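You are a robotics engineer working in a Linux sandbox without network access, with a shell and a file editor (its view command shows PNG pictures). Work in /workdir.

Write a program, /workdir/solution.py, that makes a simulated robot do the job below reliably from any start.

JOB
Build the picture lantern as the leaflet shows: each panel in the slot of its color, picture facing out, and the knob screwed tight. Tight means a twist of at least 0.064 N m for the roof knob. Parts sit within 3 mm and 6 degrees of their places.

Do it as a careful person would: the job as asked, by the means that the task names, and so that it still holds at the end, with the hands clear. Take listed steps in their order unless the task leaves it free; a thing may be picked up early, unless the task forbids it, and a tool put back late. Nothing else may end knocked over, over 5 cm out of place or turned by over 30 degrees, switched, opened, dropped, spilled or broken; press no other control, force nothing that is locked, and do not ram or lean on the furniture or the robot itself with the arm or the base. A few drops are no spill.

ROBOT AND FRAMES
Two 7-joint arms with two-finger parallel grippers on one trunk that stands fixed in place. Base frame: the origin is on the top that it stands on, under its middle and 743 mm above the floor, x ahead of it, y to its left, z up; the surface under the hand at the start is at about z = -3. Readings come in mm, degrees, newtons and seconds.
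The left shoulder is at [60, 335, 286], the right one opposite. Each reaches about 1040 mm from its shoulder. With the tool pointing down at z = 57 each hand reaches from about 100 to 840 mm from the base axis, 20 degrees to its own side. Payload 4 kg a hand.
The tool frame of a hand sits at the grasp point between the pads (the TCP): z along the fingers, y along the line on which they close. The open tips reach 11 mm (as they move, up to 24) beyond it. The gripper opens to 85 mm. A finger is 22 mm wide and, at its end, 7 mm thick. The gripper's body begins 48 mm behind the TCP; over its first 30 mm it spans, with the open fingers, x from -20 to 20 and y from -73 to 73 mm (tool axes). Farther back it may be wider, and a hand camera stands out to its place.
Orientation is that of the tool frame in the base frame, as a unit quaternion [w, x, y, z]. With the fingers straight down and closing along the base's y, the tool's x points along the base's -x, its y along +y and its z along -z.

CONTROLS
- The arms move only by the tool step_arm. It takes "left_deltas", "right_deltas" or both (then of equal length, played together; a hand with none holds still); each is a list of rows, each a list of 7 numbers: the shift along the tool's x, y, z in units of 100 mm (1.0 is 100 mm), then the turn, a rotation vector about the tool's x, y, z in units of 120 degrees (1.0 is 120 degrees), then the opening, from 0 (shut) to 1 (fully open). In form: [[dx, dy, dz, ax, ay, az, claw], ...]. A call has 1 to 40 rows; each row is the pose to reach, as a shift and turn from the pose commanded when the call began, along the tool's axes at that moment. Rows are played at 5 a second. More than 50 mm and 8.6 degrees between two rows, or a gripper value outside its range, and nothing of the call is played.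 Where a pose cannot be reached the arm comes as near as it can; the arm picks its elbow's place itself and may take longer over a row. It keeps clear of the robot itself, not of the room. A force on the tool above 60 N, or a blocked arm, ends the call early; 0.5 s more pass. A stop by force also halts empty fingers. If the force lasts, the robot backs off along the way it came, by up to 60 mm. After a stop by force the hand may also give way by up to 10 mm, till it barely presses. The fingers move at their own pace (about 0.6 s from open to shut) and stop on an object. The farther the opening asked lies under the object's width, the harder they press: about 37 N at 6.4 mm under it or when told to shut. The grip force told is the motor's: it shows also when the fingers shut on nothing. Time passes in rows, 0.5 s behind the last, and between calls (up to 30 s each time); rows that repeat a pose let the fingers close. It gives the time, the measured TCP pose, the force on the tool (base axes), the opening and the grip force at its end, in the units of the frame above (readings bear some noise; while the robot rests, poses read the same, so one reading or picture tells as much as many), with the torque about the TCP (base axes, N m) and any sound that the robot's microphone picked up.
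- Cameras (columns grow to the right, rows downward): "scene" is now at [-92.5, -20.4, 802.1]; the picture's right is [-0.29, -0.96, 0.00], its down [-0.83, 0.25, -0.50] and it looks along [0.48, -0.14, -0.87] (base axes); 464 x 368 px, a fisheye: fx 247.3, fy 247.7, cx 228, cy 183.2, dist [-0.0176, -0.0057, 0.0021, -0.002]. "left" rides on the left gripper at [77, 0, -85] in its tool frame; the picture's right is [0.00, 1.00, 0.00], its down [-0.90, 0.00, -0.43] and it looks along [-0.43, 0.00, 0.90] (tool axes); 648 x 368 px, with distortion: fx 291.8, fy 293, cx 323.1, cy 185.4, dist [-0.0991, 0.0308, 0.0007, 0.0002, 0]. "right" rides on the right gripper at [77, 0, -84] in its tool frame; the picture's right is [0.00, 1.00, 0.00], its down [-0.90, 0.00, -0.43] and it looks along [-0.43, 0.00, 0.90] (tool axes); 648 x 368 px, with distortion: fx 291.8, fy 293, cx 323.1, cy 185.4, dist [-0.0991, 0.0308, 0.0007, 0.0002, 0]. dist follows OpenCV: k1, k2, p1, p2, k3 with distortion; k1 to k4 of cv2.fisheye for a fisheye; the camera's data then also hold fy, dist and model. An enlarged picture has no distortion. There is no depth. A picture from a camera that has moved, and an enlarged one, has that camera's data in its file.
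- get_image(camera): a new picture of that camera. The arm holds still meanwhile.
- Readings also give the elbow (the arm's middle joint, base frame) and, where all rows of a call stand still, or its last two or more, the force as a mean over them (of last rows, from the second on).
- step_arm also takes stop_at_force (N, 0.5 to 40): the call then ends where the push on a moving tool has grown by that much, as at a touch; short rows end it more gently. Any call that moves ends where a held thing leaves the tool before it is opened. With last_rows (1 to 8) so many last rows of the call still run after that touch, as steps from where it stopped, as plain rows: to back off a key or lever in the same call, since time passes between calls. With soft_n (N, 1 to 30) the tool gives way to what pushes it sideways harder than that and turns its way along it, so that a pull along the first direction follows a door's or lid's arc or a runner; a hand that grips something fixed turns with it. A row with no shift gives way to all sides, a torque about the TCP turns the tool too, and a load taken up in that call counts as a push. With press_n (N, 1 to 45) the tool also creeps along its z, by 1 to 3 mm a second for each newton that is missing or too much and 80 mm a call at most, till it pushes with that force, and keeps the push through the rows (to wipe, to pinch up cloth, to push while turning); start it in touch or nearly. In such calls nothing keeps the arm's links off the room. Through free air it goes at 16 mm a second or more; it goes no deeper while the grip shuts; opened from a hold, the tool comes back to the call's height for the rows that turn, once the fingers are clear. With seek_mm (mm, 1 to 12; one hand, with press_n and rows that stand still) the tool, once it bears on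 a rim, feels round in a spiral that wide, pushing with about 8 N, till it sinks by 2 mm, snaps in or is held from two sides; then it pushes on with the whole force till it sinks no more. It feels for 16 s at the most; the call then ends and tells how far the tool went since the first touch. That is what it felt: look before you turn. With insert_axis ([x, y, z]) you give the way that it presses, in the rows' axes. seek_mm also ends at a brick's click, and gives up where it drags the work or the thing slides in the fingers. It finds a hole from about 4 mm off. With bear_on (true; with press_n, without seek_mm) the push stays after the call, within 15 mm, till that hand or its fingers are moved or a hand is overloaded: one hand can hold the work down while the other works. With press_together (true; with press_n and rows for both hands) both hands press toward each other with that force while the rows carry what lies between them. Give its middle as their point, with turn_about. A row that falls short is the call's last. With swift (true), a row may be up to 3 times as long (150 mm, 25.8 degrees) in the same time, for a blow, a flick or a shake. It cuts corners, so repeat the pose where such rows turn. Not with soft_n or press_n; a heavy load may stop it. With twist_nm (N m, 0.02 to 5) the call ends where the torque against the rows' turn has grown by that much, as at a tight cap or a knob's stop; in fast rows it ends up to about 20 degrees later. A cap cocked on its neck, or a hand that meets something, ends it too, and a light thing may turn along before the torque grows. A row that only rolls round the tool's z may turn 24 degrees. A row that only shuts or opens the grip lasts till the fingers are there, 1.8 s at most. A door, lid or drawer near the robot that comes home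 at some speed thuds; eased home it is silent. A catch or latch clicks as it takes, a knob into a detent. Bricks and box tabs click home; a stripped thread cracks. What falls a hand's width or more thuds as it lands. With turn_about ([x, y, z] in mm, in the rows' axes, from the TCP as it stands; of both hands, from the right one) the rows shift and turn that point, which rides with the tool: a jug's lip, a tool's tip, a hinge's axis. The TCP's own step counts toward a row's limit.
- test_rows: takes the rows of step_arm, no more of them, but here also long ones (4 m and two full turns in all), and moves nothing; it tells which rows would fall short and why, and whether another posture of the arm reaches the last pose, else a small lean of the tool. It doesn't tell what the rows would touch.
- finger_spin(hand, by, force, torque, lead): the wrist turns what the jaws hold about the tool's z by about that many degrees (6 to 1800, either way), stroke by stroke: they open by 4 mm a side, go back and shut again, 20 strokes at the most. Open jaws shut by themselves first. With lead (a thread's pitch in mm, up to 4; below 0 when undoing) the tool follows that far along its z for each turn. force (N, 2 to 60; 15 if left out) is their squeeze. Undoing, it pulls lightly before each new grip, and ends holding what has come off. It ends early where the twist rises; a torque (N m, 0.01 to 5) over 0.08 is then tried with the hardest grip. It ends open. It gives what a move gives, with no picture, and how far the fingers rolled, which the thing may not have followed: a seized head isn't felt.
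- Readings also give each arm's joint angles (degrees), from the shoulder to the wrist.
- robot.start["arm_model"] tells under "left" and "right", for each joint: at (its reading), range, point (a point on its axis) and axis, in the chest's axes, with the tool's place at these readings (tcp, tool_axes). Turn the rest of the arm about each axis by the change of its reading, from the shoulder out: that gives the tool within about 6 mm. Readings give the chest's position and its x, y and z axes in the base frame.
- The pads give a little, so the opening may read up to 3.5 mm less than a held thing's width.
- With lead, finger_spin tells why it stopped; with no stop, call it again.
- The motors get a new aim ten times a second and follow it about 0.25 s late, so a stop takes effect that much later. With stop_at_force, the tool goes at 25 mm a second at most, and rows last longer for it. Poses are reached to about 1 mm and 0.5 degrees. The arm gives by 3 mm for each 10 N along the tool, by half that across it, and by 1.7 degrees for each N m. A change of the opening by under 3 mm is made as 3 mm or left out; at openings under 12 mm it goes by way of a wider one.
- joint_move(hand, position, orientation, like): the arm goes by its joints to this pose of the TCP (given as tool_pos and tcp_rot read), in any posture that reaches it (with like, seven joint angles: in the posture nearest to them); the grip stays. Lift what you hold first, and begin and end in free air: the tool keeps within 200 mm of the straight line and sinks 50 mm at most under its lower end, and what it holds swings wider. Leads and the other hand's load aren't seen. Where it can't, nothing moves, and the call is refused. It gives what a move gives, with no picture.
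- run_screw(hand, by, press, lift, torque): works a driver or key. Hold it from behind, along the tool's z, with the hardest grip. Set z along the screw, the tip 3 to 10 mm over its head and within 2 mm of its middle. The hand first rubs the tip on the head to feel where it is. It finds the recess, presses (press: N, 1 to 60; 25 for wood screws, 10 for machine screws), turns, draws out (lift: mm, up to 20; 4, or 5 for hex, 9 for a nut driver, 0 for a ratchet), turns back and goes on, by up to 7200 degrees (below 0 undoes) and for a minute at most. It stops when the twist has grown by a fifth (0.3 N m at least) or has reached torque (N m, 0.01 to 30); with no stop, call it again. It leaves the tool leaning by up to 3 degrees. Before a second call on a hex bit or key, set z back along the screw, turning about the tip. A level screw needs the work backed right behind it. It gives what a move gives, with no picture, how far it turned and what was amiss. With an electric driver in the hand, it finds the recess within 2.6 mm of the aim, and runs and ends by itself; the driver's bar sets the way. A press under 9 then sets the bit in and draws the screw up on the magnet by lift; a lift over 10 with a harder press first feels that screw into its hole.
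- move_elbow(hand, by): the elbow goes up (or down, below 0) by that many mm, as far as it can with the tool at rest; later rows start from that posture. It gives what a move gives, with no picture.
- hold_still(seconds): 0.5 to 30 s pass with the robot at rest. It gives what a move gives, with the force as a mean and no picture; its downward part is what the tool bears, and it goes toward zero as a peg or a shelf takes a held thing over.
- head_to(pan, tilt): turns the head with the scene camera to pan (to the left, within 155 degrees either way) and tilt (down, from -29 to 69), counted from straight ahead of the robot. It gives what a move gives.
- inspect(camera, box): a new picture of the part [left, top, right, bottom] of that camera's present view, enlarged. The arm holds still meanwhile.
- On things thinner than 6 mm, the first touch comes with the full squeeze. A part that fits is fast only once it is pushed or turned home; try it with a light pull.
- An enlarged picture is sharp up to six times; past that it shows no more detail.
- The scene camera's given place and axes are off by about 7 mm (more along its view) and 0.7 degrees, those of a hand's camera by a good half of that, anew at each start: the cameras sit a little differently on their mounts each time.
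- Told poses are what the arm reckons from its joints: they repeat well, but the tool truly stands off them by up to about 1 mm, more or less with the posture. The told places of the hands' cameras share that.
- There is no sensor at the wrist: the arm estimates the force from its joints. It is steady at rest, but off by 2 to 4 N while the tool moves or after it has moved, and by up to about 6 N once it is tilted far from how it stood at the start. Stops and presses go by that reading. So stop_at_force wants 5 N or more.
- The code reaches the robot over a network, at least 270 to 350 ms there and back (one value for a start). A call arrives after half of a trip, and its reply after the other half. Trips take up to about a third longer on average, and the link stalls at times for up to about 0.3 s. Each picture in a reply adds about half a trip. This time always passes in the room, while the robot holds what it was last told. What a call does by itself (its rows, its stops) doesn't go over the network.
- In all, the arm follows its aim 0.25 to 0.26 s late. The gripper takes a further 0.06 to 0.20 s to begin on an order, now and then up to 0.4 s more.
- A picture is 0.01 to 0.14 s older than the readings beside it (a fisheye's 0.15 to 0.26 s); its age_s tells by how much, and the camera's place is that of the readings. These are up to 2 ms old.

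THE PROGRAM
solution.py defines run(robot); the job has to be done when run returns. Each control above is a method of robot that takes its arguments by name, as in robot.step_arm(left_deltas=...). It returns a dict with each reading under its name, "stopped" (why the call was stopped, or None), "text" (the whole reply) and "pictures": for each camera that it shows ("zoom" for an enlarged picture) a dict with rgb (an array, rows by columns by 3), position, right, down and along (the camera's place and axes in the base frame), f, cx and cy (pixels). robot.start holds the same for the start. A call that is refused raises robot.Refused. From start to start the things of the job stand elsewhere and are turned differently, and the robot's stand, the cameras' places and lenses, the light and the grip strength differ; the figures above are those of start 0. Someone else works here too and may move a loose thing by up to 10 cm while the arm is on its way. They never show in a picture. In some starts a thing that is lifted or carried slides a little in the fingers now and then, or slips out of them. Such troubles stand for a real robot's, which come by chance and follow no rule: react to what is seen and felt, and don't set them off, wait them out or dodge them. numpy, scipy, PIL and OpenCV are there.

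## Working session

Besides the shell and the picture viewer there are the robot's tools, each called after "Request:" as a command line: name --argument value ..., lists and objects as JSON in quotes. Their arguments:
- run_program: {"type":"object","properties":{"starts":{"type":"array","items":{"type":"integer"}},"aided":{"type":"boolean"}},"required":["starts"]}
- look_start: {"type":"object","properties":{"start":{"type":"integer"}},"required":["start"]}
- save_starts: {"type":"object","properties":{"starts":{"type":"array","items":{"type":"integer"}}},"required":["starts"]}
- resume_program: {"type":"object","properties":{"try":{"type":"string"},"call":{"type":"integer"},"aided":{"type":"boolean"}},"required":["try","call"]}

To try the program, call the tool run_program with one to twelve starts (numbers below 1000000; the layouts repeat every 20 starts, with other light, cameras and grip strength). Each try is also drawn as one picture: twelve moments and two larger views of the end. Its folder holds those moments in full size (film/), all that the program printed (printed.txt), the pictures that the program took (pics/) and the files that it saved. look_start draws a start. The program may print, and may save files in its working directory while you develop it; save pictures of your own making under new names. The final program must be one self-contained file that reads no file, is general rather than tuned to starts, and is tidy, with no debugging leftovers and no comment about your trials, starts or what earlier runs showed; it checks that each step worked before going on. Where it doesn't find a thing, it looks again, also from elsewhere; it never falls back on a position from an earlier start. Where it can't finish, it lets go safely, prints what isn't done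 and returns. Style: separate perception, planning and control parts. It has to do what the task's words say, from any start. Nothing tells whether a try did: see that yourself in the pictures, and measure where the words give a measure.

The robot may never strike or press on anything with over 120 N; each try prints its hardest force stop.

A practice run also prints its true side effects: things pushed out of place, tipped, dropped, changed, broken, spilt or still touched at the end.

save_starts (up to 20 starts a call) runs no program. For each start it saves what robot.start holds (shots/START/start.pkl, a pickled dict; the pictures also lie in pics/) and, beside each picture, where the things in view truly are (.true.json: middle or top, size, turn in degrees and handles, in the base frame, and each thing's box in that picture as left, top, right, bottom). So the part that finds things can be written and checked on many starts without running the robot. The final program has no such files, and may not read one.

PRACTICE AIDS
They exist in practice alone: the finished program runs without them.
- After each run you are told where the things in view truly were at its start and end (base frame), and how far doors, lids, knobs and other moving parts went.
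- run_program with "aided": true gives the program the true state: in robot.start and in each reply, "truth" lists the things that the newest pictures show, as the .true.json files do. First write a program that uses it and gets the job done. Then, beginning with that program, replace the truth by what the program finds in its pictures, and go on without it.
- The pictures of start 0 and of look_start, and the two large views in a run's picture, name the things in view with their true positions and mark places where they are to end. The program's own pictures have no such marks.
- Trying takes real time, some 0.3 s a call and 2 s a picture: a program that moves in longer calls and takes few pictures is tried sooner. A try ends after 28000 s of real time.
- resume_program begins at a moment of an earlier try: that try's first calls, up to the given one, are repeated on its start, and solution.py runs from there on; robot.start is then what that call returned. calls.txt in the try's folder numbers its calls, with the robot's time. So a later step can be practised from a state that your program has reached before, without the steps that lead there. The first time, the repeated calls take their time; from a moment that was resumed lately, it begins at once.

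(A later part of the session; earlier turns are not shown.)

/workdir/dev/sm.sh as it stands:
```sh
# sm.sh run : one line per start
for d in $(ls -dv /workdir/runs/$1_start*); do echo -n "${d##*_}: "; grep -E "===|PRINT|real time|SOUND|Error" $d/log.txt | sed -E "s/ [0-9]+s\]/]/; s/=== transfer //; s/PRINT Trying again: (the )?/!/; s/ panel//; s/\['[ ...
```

Request:
run_program --starts '[1,2,8,12,14,15,16,17,18,19]' --aided true

```text
start 1: the program ran to its end; ended at 1020 s after 469 calls; force stops 0; side effects: none; picture: runs/023_start1/film.png
truly, at the start (base frame, mm): tulip panel middle [360.0, -32.0, 47.0], turned -93.0 degrees; sun panel middle [377.0, 283.0, 47.0], turned -93.0 degrees; leaf panel middle [372.0, 178.0, 47.0], turned -93.0 degrees; snowflake panel middle [354.0, -137.0, 47.0], turned -93.0 degrees; battery tea light middle [245.0, 301.0, 26.0], turned 66.0 degrees; lantern roof middle [196.0, -56.0, 34.0], turned -150.0 degrees; roof knob middle [145.0, -202.0, 11.0], turned -42.0 degrees; lantern leaflet middle [571.0, 51.0, 132.0], turned -99.0 degrees; lantern board middle [298.0, 77.0, 9.0], turned -93.0 degrees; lantern base middle [248.0, 79.0, 16.0], turned -93.0 degrees; yellow t-shirt middle [450.0, 506.0, 33.0], its own corners (two of the hem, then the upper outer ends) [[453.0, 440.0, 1.0], [451.0, 489.0, 1.0], [552.0, 534.0, 0.0], [375.0, 456.0, 0.0]], the middle of its top edge [468.0, 584.0, 1.0], 19% lying open; folded yellow t-shirt middle [420.0, -372.0, 38.0], turned -92.0 degrees; folded yellow t-shirt middle [430.0, -381.0, 17.0], turned -94.0 degrees; shirts board middle [419.0, -376.0, 3.0], turned -93.0 degrees
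truly, at the end (base frame, mm): tulip panel middle [211.0, 82.0, 51.0], turned -94.0 degrees; sun panel middle [245.0, 42.0, 51.0], turned -4.0 degrees; leaf panel middle [285.0, 77.0, 51.0], turned 86.0 degrees; snowflake panel middle [251.0, 115.0, 51.0], turned 176.0 degrees; battery tea light middle [248.0, 80.0, 39.0], turned 49.0 degrees; lantern roof middle [247.0, 79.0, 109.0], turned -94.0 degrees; roof knob middle [247.0, 79.0, 139.0], turned -122.0 degrees; yellow t-shirt middle [450.0, 506.0, 33.0], its own corners (two of the hem, then the upper outer ends) [[453.0, 440.0, 1.0], [451.0, 489.0, 1.0], [552.0, 534.0, 0.0], [375.0, 456.0, 0.0]], the middle of its top edge [468.0, 584.0, 1.0], 19% lying open; folded yellow t-shirt middle [420.0, -372.0, 38.0], turned -92.0 degrees; folded yellow t-shirt middle [430.0, -381.0, 17.0], turned -94.0 degrees; shirts board middle [419.0, -376.0, 3.0], turned -93.0 degrees
Trying again: the green panel does not sit right.

start 2: the program ran to its end; ended at 1088 s after 489 calls; force stops 0; side effects: none; picture: runs/023_start2/film.png
truly, at the start (base frame, mm): tulip panel middle [406.0, -70.0, 47.0], turned -87.0 degrees; sun panel middle [389.0, 244.0, 47.0], turned -87.0 degrees; leaf panel middle [394.0, 139.0, 47.0], turned -87.0 degrees; snowflake panel middle [412.0, -175.0, 47.0], turned -87.0 degrees; battery tea light middle [238.0, 146.0, 26.0], turned -141.0 degrees; lantern roof middle [251.0, -90.0, 34.0], turned 17.0 degrees; roof knob middle [317.0, -238.0, 19.0], turned 171.0 degrees; folded yellow t-shirt middle [503.0, -402.0, 38.0], turned -86.0 degrees; folded yellow t-shirt middle [514.0, -409.0, 17.0], turned -88.0 degrees; shirts board middle [502.0, -405.0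, 3.0], turned -87.0 degrees; lantern leaflet middle [618.0, 126.0, 132.0], turned -90.0 degrees; lantern board middle [332.0, 31.0, 9.0], turned -87.0 degrees; lantern base middle [282.0, 28.0, 16.0], turned -87.0 degrees; yellow t-shirt middle [437.0, 474.0, 33.0], its own corners (two of the hem, then the upper outer ends) [[447.0, 409.0, 1.0], [440.0, 457.0, 1.0], [534.0, 514.0, 0.0], [367.0, 416.0, 0.0]], the middle of its top edge [446.0, 553.0, 1.0], 19% lying open
truly, at the end (base frame, mm): tulip panel middle [245.0, 27.0, 51.0], turned -88.0 degrees; sun panel middle [284.0, -9.0, 51.0], turned 2.0 degrees; leaf panel middle [320.0, 30.0, 51.0], turned 92.0 degrees; snowflake panel middle [281.0, 66.0, 51.0], turned -178.0 degrees; lantern roof middle [282.0, 28.0, 109.0], turned 2.0 degrees; roof knob middle [282.0, 28.0, 140.0], turned 152.0 degrees; yellow t-shirt middle [437.0, 474.0, 33.0], its own corners (two of the hem, then the upper outer ends) [[447.0, 409.0, 1.0], [440.0, 457.0, 1.0], [534.0, 514.0, 0.0], [367.0, 416.0, 0.0]], the middle of its top edge [446.0, 553.0, 1.0], 19% lying open; folded yellow t-shirt middle [503.0, -402.0, 38.0], turned -86.0 degrees; folded yellow t-shirt middle [514.0, -409.0, 17.0], turned -88.0 degrees; shirts board middle [502.0, -405.0, 3.0], turned -87.0 degrees
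Trying again: the tea light has moved.
Trying again: the green panel does not sit right.

start 8: the program ran to its end; ended at 1284 s after 559 calls; force stops 0; side effects: none; picture: runs/023_start8/film.png
truly, at the start (base frame, mm): tulip panel middle [319.0, -59.0, 47.0], turned -88.0 degrees; sun panel middle [307.0, 256.0, 47.0], turned -88.0 degrees; leaf panel middle [311.0, 151.0, 47.0], turned -88.0 degrees; snowflake panel middle [322.0, -164.0, 47.0], turned -88.0 degrees; battery tea light middle [226.0, 210.0, 26.0], turned 142.0 degrees; lantern roof middle [151.0, -111.0, 34.0], turned 104.0 degrees; lantern leaflet middle [506.0, 22.0, 132.0], turned -89.0 degrees; yellow t-shirt middle [359.0, 485.0, 33.0], its own corners (two of the hem, then the upper outer ends) [[368.0, 420.0, 1.0], [362.0, 468.0, 1.0], [458.0, 522.0, 0.0], [288.0, 428.0, 0.0]], the middle of its top edge [369.0, 564.0, 1.0], 19% lying open; folded yellow t-shirt middle [409.0, -393.0, 38.0], turned -87.0 degrees; lantern board middle [247.0, 43.0, 9.0], turned -88.0 degrees; folded yellow t-shirt middle [420.0, -400.0, 17.0], turned -89.0 degrees; shirts board middle [408.0, -396.0, 3.0], turned -88.0 degrees; lantern base middle [197.0, 41.0, 16.0], turned -88.0 degrees
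truly, at the end (base frame, mm): tulip panel middle [159.0, 41.0, 51.0], turned -89.0 degrees; sun panel middle [198.0, 4.0, 51.0], turned 1.0 degrees; leaf panel middle [234.0, 42.0, 51.0], turned 91.0 degrees; battery tea light middle [197.0, 42.0, 39.0], turned 167.0 degrees; lantern roof middle [196.0, 42.0, 109.0], turned 91.0 degrees; roof knob middle [196.0, 42.0, 139.0], turned 91.0 degrees; folded yellow t-shirt middle [409.0, -393.0, 38.0], turned -87.0 degrees; yellow t-shirt middle [359.0, 485.0, 33.0], its own corners (two of the hem, then the upper outer ends) [[368.0, 420.0, 1.0], [362.0, 468.0, 1.0], [458.0, 522.0, 0.0], [288.0, 428.0, 0.0]], the middle of its top edge [369.0, 564.0, 1.0], 19% lying open; folded yellow t-shirt middle [420.0, -400.0, 17.0], turned -89.0 degrees; shirts board middle [408.0, -396.0, 3.0], turned -88.0 degrees
Trying again: the yellow panel slipped out of the fingers.

start 12: the program ran to its end; ended at 1028 s after 443 calls; force stops 0; side effects: none; picture: runs/023_start12/film.png
truly, at the start (base frame, mm): tulip panel middle [331.0, -117.0, 44.0], turned -88.0 degrees; sun panel middle [320.0, 198.0, 44.0], turned -88.0 degrees; leaf panel middle [324.0, 93.0, 44.0], turned -88.0 degrees; snowflake panel middle [335.0, -222.0, 44.0], turned -88.0 degrees; battery tea light middle [217.0, 219.0, 22.0], turned 159.0 degrees; lantern roof middle [146.0, -135.0, 30.0], turned -2.0 degrees; roof knob middle [238.0, -248.0, 16.0], turned -88.0 degrees; lantern leaflet middle [533.0, 22.0, 129.0], turned -93.0 degrees; folded yellow t-shirt middle [421.0, -451.0, 35.0], turned -87.0 degrees; folded yellow t-shirt middle [432.0, -458.0, 14.0], turned -89.0 degrees; shirts board middle [420.0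, -454.0, 0.0], turned -88.0 degrees; lantern board middle [259.0, -15.0, 6.0], turned -88.0 degrees; yellow t-shirt middle [373.0, 427.0, 29.0], its own corners (two of the hem, then the upper outer ends) [[382.0, 362.0, -3.0], [375.0, 410.0, -3.0], [471.0, 464.0, -3.0], [302.0, 370.0, -3.0]], the middle of its top edge [383.0, 506.0, -2.0], 19% lying open; lantern base middle [209.0, -16.0, 13.0], turned -88.0 degrees
truly, at the end (base frame, mm): tulip panel middle [172.0, -17.0, 48.0], turned -89.0 degrees; sun panel middle [211.0, -54.0, 48.0], turned 1.0 degrees; leaf panel middle [247.0, -16.0, 48.0], turned 91.0 degrees; snowflake panel middle [209.0, 21.0, 48.0], turned -179.0 degrees; battery tea light middle [210.0, -16.0, 35.0], turned 117.0 degrees; lantern roof middle [209.0, -16.0, 105.0], turned 1.0 degrees; roof knob middle [209.0, -16.0, 136.0], turned -118.0 degrees; folded yellow t-shirt middle [421.0, -451.0, 35.0], turned -87.0 degrees; yellow t-shirt middle [373.0, 427.0, 29.0], its own corners (two of the hem, then the upper outer ends) [[382.0, 362.0, -3.0], [375.0, 410.0, -3.0], [471.0, 464.0, -3.0], [302.0, 370.0, -3.0]], the middle of its top edge [383.0, 506.0, -2.0], 19% lying open; folded yellow t-shirt middle [432.0, -458.0, 14.0], turned -89.0 degrees; shirts board middle [420.0, -454.0, 0.0], turned -88.0 degrees

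start 14: the program ran to its end; ended at 1071 s after 504 calls; force stops 0; side effects: none; picture: runs/023_start14/film.png
truly, at the start (base frame, mm): tulip panel middle [385.0, -115.0, 47.0], turned -86.0 degrees; sun panel middle [361.0, 199.0, 47.0], turned -86.0 degrees; leaf panel middle [369.0, 94.0, 47.0], turned -86.0 degrees; snowflake panel middle [393.0, -220.0, 47.0], turned -86.0 degrees; battery tea light middle [230.0, 184.0, 25.0], turned 104.0 degrees; lantern roof middle [289.0, -186.0, 33.0], turned -72.0 degrees; lantern leaflet middle [567.0, 92.0, 131.0], turned -79.0 degrees; yellow t-shirt middle [404.0, 430.0, 32.0], its own corners (two of the hem, then the upper outer ends) [[416.0, 365.0, 0.0], [407.0, 413.0, 0.0], [501.0, 471.0, 0.0], [336.0, 371.0, 0.0]], the middle of its top edge [411.0, 509.0, 0.0], 19% lying open; folded yellow t-shirt middle [489.0, -445.0, 38.0], turned -84.0 degrees; folded yellow t-shirt middle [500.0, -451.0, 17.0], turned -87.0 degrees; shirts board middle [488.0, -448.0, 3.0], turned -86.0 degrees; lantern board middle [309.0, -16.0, 9.0], turned -86.0 degrees; lantern base middle [260.0, -19.0, 16.0], turned -86.0 degrees
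truly, at the end (base frame, mm): tulip panel middle [222.0, -22.0, 51.0], turned -86.0 degrees; sun panel middle [261.0, -57.0, 51.0], turned 4.0 degrees; leaf panel middle [296.0, -17.0, 51.0], turned 94.0 degrees; snowflake panel middle [257.0, 18.0, 51.0], turned -176.0 degrees; lantern roof middle [259.0, -19.0, 108.0], turned -87.0 degrees; roof knob middle [259.0, -19.0, 139.0], turned -147.0 degrees; yellow t-shirt middle [404.0, 430.0, 32.0], its own corners (two of the hem, then the upper outer ends) [[416.0, 365.0, 0.0], [407.0, 413.0, 0.0], [501.0, 471.0, 0.0], [336.0, 371.0, 0.0]], the middle of its top edge [411.0, 509.0, 0.0], 19% lying open; folded yellow t-shirt middle [489.0, -445.0, 38.0], turned -84.0 degrees; folded yellow t-shirt middle [500.0, -451.0, 17.0], turned -87.0 degrees; shirts board middle [488.0, -448.0, 3.0], turned -86.0 degrees

start 15: the program ran to its end; ended at 988 s after 441 calls; force stops 0; side effects: none; picture: runs/023_start15/film.png
truly, at the start (base frame, mm): tulip panel middle [390.0, -114.0, 45.0], turned -87.0 degrees; sun panel middle [372.0, 201.0, 45.0], turned -87.0 degrees; leaf panel middle [378.0, 96.0, 45.0], turned -87.0 degrees; snowflake panel middle [396.0, -219.0, 45.0], turned -87.0 degrees; battery tea light middle [208.0, 148.0, 24.0], turned -37.0 degrees; lantern roof middle [299.0, -147.0, 32.0], turned -102.0 degrees; roof knob middle [256.0, -276.0, 17.0], turned -91.0 degrees; lantern leaflet middle [598.0, -82.0, 130.0], turned -85.0 degrees; folded yellow t-shirt middle [487.0, -446.0, 36.0], turned -85.0 degrees; lantern board middle [316.0, -13.0, 7.0], turned -87.0 degrees; folded yellow t-shirt middle [498.0, -453.0, 15.0], turned -88.0 degrees; lantern base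 middle [266.0, -16.0, 14.0], turned -87.0 degrees; shirts board middle [486.0, -449.0, 1.0], turned -87.0 degrees; yellow t-shirt middle [419.0, 431.0, 30.0], its own corners (two of the hem, then the upper outer ends) [[430.0, 366.0, -2.0], [422.0, 414.0, -2.0], [517.0, 470.0, -2.0], [350.0, 373.0, -2.0]], the middle of its top edge [428.0, 510.0, -1.0], 19% lying open
truly, at the end (base frame, mm): tulip panel middle [229.0, -18.0, 49.0], turned -87.0 degrees; sun panel middle [268.0, -54.0, 49.0], turned 3.0 degrees; leaf panel middle [303.0, -14.0, 49.0], turned 93.0 degrees; snowflake panel middle [264.0, 21.0, 49.0], turned -177.0 degrees; lantern roof middle [266.0, -16.0, 107.0], turned -88.0 degrees; roof knob middle [266.0, -16.0, 137.0], turned -104.0 degrees; yellow t-shirt middle [419.0, 431.0, 30.0], its own corners (two of the hem, then the upper outer ends) [[430.0, 366.0, -2.0], [422.0, 414.0, -2.0], [517.0, 470.0, -2.0], [350.0, 373.0, -2.0]], the middle of its top edge [428.0, 510.0, -1.0], 19% lying open; folded yellow t-shirt middle [487.0, -446.0, 36.0], turned -85.0 degrees; folded yellow t-shirt middle [498.0, -453.0, 15.0], turned -88.0 degrees; shirts board middle [486.0, -449.0, 1.0], turned -87.0 degrees

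start 16: the program ran to its end; ended at 1042 s after 451 calls; force stops 0; side effects: none; picture: runs/023_start16/film.png
truly, at the start (base frame, mm): tulip panel middle [343.0, -197.0, 40.0], turned -96.0 degrees; sun panel middle [375.0, 116.0, 40.0], turned -96.0 degrees; leaf panel middle [364.0, 12.0, 40.0], turned -96.0 degrees; snowflake panel middle [332.0, -301.0, 40.0], turned -96.0 degrees; battery tea light middle [256.0, 138.0, 19.0], turned -82.0 degrees; lantern roof middle [128.0, -215.0, 24.0], turned -109.0 degrees; roof knob middle [242.0, -172.0, 12.0], turned -69.0 degrees; lantern leaflet middle [588.0, 15.0, 125.0], turned -94.0 degrees; folded yellow t-shirt middle [386.0, -540.0, 31.0], turned -95.0 degrees; folded yellow t-shirt middle [396.0, -549.0, 10.0], turned -97.0 degrees; yellow t-shirt middle [459.0, 336.0, 26.0], its own corners (two of the hem, then the upper outer ends) [[459.0, 270.0, -6.0], [459.0, 319.0, -6.0], [561.0, 359.0, -7.0], [381.0, 290.0, -7.0]], the middle of its top edge [480.0, 413.0, -6.0], 19% lying open; shirts board middle [384.0, -543.0, -4.0], turned -96.0 degrees; lantern board middle [286.0, -85.0, 2.0], turned -96.0 degrees; lantern base middle [236.0, -80.0, 9.0], turned -96.0 degrees
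truly, at the end (base frame, mm): tulip panel middle [199.0, -77.0, 44.0], turned -96.0 degrees; sun panel middle [232.0, -117.0, 44.0], turned -6.0 degrees; leaf panel middle [273.0, -85.0, 44.0], turned 84.0 degrees; battery tea light middle [236.0, -81.0, 32.0], turned -105.0 degrees; lantern roof middle [235.0, -81.0, 102.0], turned 174.0 degrees; roof knob middle [235.0, -81.0, 133.0], turned -80.0 degrees; folded yellow t-shirt middle [386.0, -540.0, 31.0], turned -95.0 degrees; folded yellow t-shirt middle [396.0, -549.0, 10.0], turned -97.0 degrees; yellow t-shirt middle [459.0, 336.0, 26.0], its own corners (two of the hem, then the upper outer ends) [[459.0, 270.0, -6.0], [459.0, 319.0, -6.0], [561.0, 359.0, -7.0], [381.0, 290.0, -7.0]], the middle of its top edge [480.0, 413.0, -6.0], 19% lying open; shirts board middle [384.0, -543.0, -4.0], turned -96.0 degrees

start 17: the program ran to its end; ended at 1277 s after 560 calls; force stops 0; side effects: none; picture: runs/023_start17/film.png
truly, at the start (base frame, mm): tulip panel middle [388.0, -123.0, 42.0], turned -86.0 degrees; sun panel middle [367.0, 191.0, 42.0], turned -86.0 degrees; leaf panel middle [374.0, 86.0, 42.0], turned -86.0 degrees; snowflake panel middle [396.0, -228.0, 42.0], turned -86.0 degrees; battery tea light middle [306.0, 263.0, 16.0], turned 136.0 degrees; lantern roof middle [246.0, -143.0, 28.0], turned 0.0 degrees; roof knob middle [146.0, -231.0, 6.0], turned 89.0 degrees; lantern leaflet middle [568.0, 85.0, 126.0], turned -89.0 degrees; lantern board middle [313.0, -23.0, 4.0], turned -86.0 degrees; lantern base middle [264.0, -26.0, 11.0], turned -86.0 degrees; folded yellow t-shirt middle [489.0, -454.0, 33.0], turned -85.0 degrees; folded yellow t-shirt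 middle [501.0, -461.0, 12.0], turned -87.0 degrees; shirts board middle [488.0, -457.0, -2.0], turned -86.0 degrees; yellow t-shirt middle [412.0, 422.0, 27.0], its own corners (two of the hem, then the upper outer ends) [[423.0, 357.0, -5.0], [415.0, 405.0, -5.0], [509.0, 462.0, -5.0], [343.0, 363.0, -5.0]], the middle of its top edge [420.0, 501.0, -5.0], 19% lying open
truly, at the end (base frame, mm): tulip panel middle [225.0, -28.0, 46.0], turned -87.0 degrees; sun panel middle [265.0, -63.0, 46.0], turned 3.0 degrees; leaf panel middle [299.0, -24.0, 46.0], turned 93.0 degrees; snowflake panel middle [261.0, 11.0, 46.0], turned -177.0 degrees; battery tea light middle [263.0, -26.0, 33.0], turned 96.0 degrees; lantern roof middle [264.0, -25.0, 103.0], turned 3.0 degrees; roof knob middle [264.0, -25.0, 134.0], turned -13.0 degrees; yellow t-shirt middle [412.0, 422.0, 27.0], its own corners (two of the hem, then the upper outer ends) [[423.0, 357.0, -5.0], [415.0, 405.0, -5.0], [509.0, 462.0, -5.0], [343.0, 363.0, -5.0]], the middle of its top edge [420.0, 501.0, -5.0], 19% lying open; folded yellow t-shirt middle [489.0, -454.0, 33.0], turned -85.0 degrees; folded yellow t-shirt middle [501.0, -461.0, 12.0], turned -87.0 degrees; shirts board middle [488.0, -457.0, -2.0], turned -86.0 degrees
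Trying again: the blue panel slipped out of the fingers.
Trying again: the blue panel slipped out of the fingers.
Trying again: the rack is not where it was.
Lowering the blue panel where it is: the rack is not where it was.

start 18: the program ran to its end; ended at 1167 s after 526 calls; force stops 0; side effects: none; picture: runs/023_start18/film.png
truly, at the start (base frame, mm): tulip panel middle [378.0, -1.0, 45.0], turned -87.0 degrees; sun panel middle [362.0, 313.0, 45.0], turned -87.0 degrees; leaf panel middle [367.0, 209.0, 45.0], turned -87.0 degrees; snowflake panel middle [384.0, -106.0, 45.0], turned -87.0 degrees; battery tea light middle [209.0, 298.0, 24.0], turned -29.0 degrees; lantern roof middle [251.0, -81.0, 32.0], turned -2.0 degrees; roof knob middle [113.0, 38.0, 9.0], turned 161.0 degrees; yellow t-shirt middle [411.0, 543.0, 31.0], its own corners (two of the hem, then the upper outer ends) [[421.0, 478.0, -1.0], [414.0, 526.0, -1.0], [509.0, 582.0, -2.0], [341.0, 486.0, -1.0]], the middle of its top edge [420.0, 622.0, -1.0], 19% lying open; lantern leaflet middle [578.0, 72.0, 130.0], turned -90.0 degrees; lantern board middle [305.0, 100.0, 7.0], turned -87.0 degrees; lantern base middle [255.0, 98.0, 14.0], turned -87.0 degrees
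truly, at the end (base frame, mm): tulip panel middle [218.0, 96.0, 49.0], turned -88.0 degrees; sun panel middle [256.0, 60.0, 49.0], turned 2.0 degrees; leaf panel middle [292.0, 99.0, 49.0], turned 92.0 degrees; lantern roof middle [255.0, 97.0, 107.0], turned 2.0 degrees; roof knob middle [255.0, 97.0, 138.0], turned -106.0 degrees; yellow t-shirt middle [411.0, 543.0, 31.0], its own corners (two of the hem, then the upper outer ends) [[421.0, 478.0, -1.0], [414.0, 526.0, -1.0], [509.0, 582.0, -2.0], [341.0, 486.0, -1.0]], the middle of its top edge [420.0, 622.0, -1.0], 19% lying open; folded yellow t-shirt middle [474.0, -333.0, 37.0], turned -86.0 degrees; folded yellow t-shirt middle [485.0, -340.0, 15.0], turned -88.0 degrees; shirts board middle [473.0, -337.0, 1.0], turned -87.0 degrees
Trying again: the roof has moved.
Trying again: the knob slipped out of the fingers.

start 19: the program ran to its end; ended at 1716 s after 850 calls; force stops 0; side effects: none; picture: runs/023_start19/film.png
truly, at the start (base frame, mm): tulip panel middle [402.0, 31.0, 41.0], turned -83.0 degrees; sun panel middle [364.0, 344.0, 41.0], turned -83.0 degrees; leaf panel middle [377.0, 239.0, 41.0], turned -83.0 degrees; snowflake panel middle [415.0, -73.0, 41.0], turned -83.0 degrees; battery tea light middle [167.0, 275.0, 16.0], turned 73.0 degrees; lantern roof middle [210.0, -12.0, 27.0], turned 8.0 degrees; roof knob middle [255.0, -103.0, 13.0], turned 62.0 degrees; lantern base middle [272.0, 121.0, 10.0], turned -83.0 degrees; lantern board middle [322.0, 127.0, 3.0], turned -83.0 degrees; lantern leaflet middle [580.0, 151.0, 126.0], turned -86.0 degrees; yellow t-shirt middle [397.0, 576.0, 27.0], its own corners (two of the hem, then the upper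 outer ends) [[411.0, 512.0, -5.0], [401.0, 560.0, -5.0], [492.0, 622.0, -6.0], [331.0, 514.0, -6.0]], the middle of its top edge [400.0, 656.0, -5.0], 19% lying open; folded yellow t-shirt middle [520.0, -294.0, 32.0], turned -82.0 degrees; folded yellow t-shirt middle [532.0, -300.0, 11.0], turned -84.0 degrees; shirts board middle [520.0, -297.0, -3.0], turned -83.0 degrees
truly, at the end (base frame, mm): tulip panel middle [237.0, 117.0, 45.0], turned -84.0 degrees; sun panel middle [277.0, 84.0, 45.0], turned 6.0 degrees; leaf panel middle [310.0, 124.0, 45.0], turned 96.0 degrees; snowflake panel middle [269.0, 158.0, 45.0], turned -174.0 degrees; lantern roof middle [273.0, 121.0, 103.0], turned 96.0 degrees; roof knob middle [273.0, 121.0, 134.0], turned 101.0 degrees; yellow t-shirt middle [397.0, 576.0, 27.0], its own corners (two of the hem, then the upper outer ends) [[411.0, 512.0, -5.0], [401.0, 560.0, -5.0], [492.0, 622.0, -6.0], [331.0, 514.0, -6.0]], the middle of its top edge [400.0, 656.0, -5.0], 19% lying open; folded yellow t-shirt middle [520.0, -294.0, 32.0], turned -82.0 degrees; folded yellow t-shirt middle [532.0, -300.0, 11.0], turned -84.0 degrees; shirts board middle [520.0, -297.0, -3.0], turned -83.0 degrees; lantern leaflet middle [580.0, 151.0, 126.0], turned -86.0 degrees
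Trying again: the yellow panel did not go in.
Lowering the yellow panel where it is: the yellow panel did not go in.
Trying again: the roof slipped out of the fingers.
Trying again: the left hand fell short.
```

```bash
cd /workdir; sh dev/sm.sh 023; grep -E "MOVED|NO VIEW|trouble" runs/023*/log.txt | sed -E 's/runs.023_//; s/.log.txt//; s/ +/ /g' | cut -c1-130
```

```text
start1: [70]tea light [116]orange [162]blue [199]yellow [234]green [267]!green does not sit right.  [275]green [287]roof [322]knob [469]real time 1561 cpu 156 

start2: [69]tea light [80]!tea light has moved.  [97]tea light [136]orange [178]blue [214]yellow [249]green [286]!green does not sit right.  [295]green [309]roof [344]knob [489]real time 1640 cpu 169 

start8: [67]tea light [113]orange [153]blue [197]yellow [211]~thud [211]!yellow slipped out of the fingers.  [226]yellow [266]yellow [304]green [346]roof [382]knob [404]roof [416]knob [559]real time 1848 cpu 215 

start12: [66]tea light [111]orange [153]blue [191]yellow [226]green [261]roof [294]knob [443]real time 1566 cpu 150 

start14: [68]tea light [109]orange [155]blue [204]yellow [240]green [292]roof [327]knob [347]roof [358]knob [504]real time 1644 cpu 170 

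start15: [68]tea light [110]orange [152]blue [189]yellow [223]green [261]roof [298]knob [441]real time 1495 cpu 147 

start16: [66]tea light [105]orange [146]blue [183]yellow [230]green [268]roof [304]knob [451]real time 1606 cpu 160 

start17: [66]tea light [108]orange [148]blue [160]~thud [160]!blue slipped out of the fingers.  [173]blue [185]!blue slipped out of the fingers.  [197]blue [226]!rack is not where it was.  [231]PRINT Lowering the blue where it is: the rack is not wh [242]blue [280]yellow [316]green [354]roof [387]knob [407]roof [417]knob [560]real time 1872 cpu 171 

start18: [66]tea light [109]orange [152]blue [192]yellow [227]green [261]roof [268]!roof has moved.  [280]roof [316]knob [329]!knob slipped out of the fingers.  [340]roof [350]knob [371]roof [381]knob [526]real time 1723 cpu 180 

start19: [86]tea light [131]orange [173]blue [211]yellow [307]!yellow did not go in.  [389]PRINT Lowering the yellow where it is: the yellow panel [400]yellow [440]yellow [462]yellow [522]yellow [563]green [629]roof [640]!roof slipped out of the fingers.  [646]roof [662]!left hand fell short.  [668]roof [706]knob [850]real time 2484 cpu 281 

start1:[267 506s] trouble: the green panel does not sit right
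start14:[346 657s] MOVED? knob 0.45/0.57 | vs truth [ 3.9 -4.9 5.1] tilt 0
start17:[160 331s] trouble: the right hand was stopped: stopped in row 7 (right hand): the held thing left the tool; the commanded
start17:[160 331s] trouble: the blue panel slipped out of the fingers
start17:[163 335s] MOVED? blue panel 0.24/0.21 | vs truth [25.7 33.5 30.7] tilt 79
start17:[168 335s] MOVED? green panel 0.31/0.51 | vs truth [-5.2 1.1 -6. ] tilt 14
start17:[185 385s] trouble: the left hand was stopped: stopped in row 31 (left hand): the held thing left the tool; the commanded 
start17:[185 385s] trouble: the blue panel slipped out of the fingers
start17:[190 394s] MOVED? blue panel 0.43/0.17 | vs truth [-18. 28.3 38.1] tilt 76
start17:[226 457s] trouble: the rack is not where it was
start17:[231 466s] trouble: the rack is not where it was
start18:[268 526s] trouble: the roof has moved
start18:[272 532s] MOVED? roof 0.10/0.42 | vs truth [-52.3 19.4 0.4] tilt 0
start18:[329 656s] trouble: the knob slipped out of the fingers
start18:[333 663s] MOVED? knob 0.12/0.00 | vs truth [-65.9 27.3 1.7] tilt 27
start19:[18 37s] trouble: the left hand fell short
start19:[23 50s] trouble: the left hand fell short
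start19:[37 82s] trouble: the left hand fell short
start19:[307 555s] trouble: the yellow panel did not go in
start19:[389 672s] trouble: the yellow panel did not go in
start19:[408 703s] trouble: the left hand fell short
start19:[413 716s] trouble: the left hand fell short
start19:[418 730s] trouble: the left hand fell short
start19:[420 735s] NO VIEWPOINT left yellow panel
start19:[434 765s] MOVED? yellow panel 0.23/0.38 | vs truth [-34.9 21.7 31.8] tilt 90
start19:[570 1050s] trouble: the left hand fell short
start19:[576 1064s] trouble: the left hand fell short
start19:[581 1079s] trouble: the left hand fell short
start19:[583 1086s] NO VIEWPOINT left green panel
start19:[640 1191s] trouble: the right hand was stopped: stopped in row 3 (right hand): the held thing left the tool; the commande
start19:[640 1191s] trouble: the roof slipped out of the fingers
start19:[644 1198s] MOVED? roof 0.37/0.84 | vs truth [10.6 1.9 1.2] tilt 10
start19:[657 1229s] trouble: the left hand fell short
start19:[662 1242s] trouble: the left hand fell short
start2:[80 166s] trouble: the tea light has moved
start2:[84 174s] MOVED? tea light 0.02/0.00 | vs truth [-62.6 2.5 0.5] tilt 0
start2:[286 564s] trouble: the green panel does not sit right
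start8:[211 420s] trouble: the right hand was stopped: stopped in row 12 (right hand): the held thing left the tool; the commanded
start8:[211 420s] trouble: the yellow panel slipped out of the fingers
start8:[214 425s] MOVED? yellow panel 0.22/0.32 | vs truth [-84.8 -28.2 113.3] tilt 94
start8:[388 811s] trouble: the left hand has no clear way
```

```bash
cd /workdir; ls; wc -l src/*; sh dev/sm.sh 023
```

```text
__pycache__
dev
pics
runs
shots
solution.py
src
start0
  210 src/10_geometry.py
   59 src/20_models.py
  100 src/25_parts.py
  143 src/30_fit.py
  165 src/40_search.py
   46 src/50_camera.py
  111 src/60_reach.py
  249 src/65_grasp.py
  108 src/70_control.py
  404 src/80_job.py
 1595 total
start1: [70]tea light [116]orange [162]blue [199]yellow [234]green [267]!green does not sit right.  [275]green [287]roof [322]knob [469]real time 1561 cpu 156 

start2: [69]tea light [80]!tea light has moved.  [97]tea light [136]orange [178]blue [214]yellow [249]green [286]!green does not sit right.  [295]green [309]roof [344]knob [489]real time 1640 cpu 169 

start8: [67]tea light [113]orange [153]blue [197]yellow [211]~thud [211]!yellow slipped out of the fingers.  [226]yellow [266]yellow [304]green [346]roof [382]knob [404]roof [416]knob [559]real time 1848 cpu 215 

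start12: [66]tea light [111]orange [153]blue [191]yellow [226]green [261]roof [294]knob [443]real time 1566 cpu 150 

start14: [68]tea light [109]orange [155]blue [204]yellow [240]green [292]roof [327]knob [347]roof [358]knob [504]real time 1644 cpu 170 

start15: [68]tea light [110]orange [152]blue [189]yellow [223]green [261]roof [298]knob [441]real time 1495 cpu 147 

start16: [66]tea light [105]orange [146]blue [183]yellow [230]green [268]roof [304]knob [451]real time 1606 cpu 160 

start17: [66]tea light [108]orange [148]blue [160]~thud [160]!blue slipped out of the fingers.  [173]blue [185]!blue slipped out of the fingers.  [197]blue [226]!rack is not where it was.  [231]PRINT Lowering the blue where it is: the rack is not wh [242]blue [280]yellow [316]green [354]roof [387]knob [407]roof [417]knob [560]real time 1872 cpu 171 

start18: [66]tea light [109]orange [152]blue [192]yellow [227]green [261]roof [268]!roof has moved.  [280]roof [316]knob [329]!knob slipped out of the fingers.  [340]roof [350]knob [371]roof [381]knob [526]real time 1723 cpu 180 

start19: [86]tea light [131]orange [173]blue [211]yellow [307]!yellow did not go in.  [389]PRINT Lowering the yellow where it is: the yellow panel [400]yellow [440]yellow [462]yellow [522]yellow [563]green [629]roof [640]!roof slipped out of the fingers.  [646]roof [662]!left hand fell short.  [668]roof [706]knob [850]real time 2484 cpu 281 
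```

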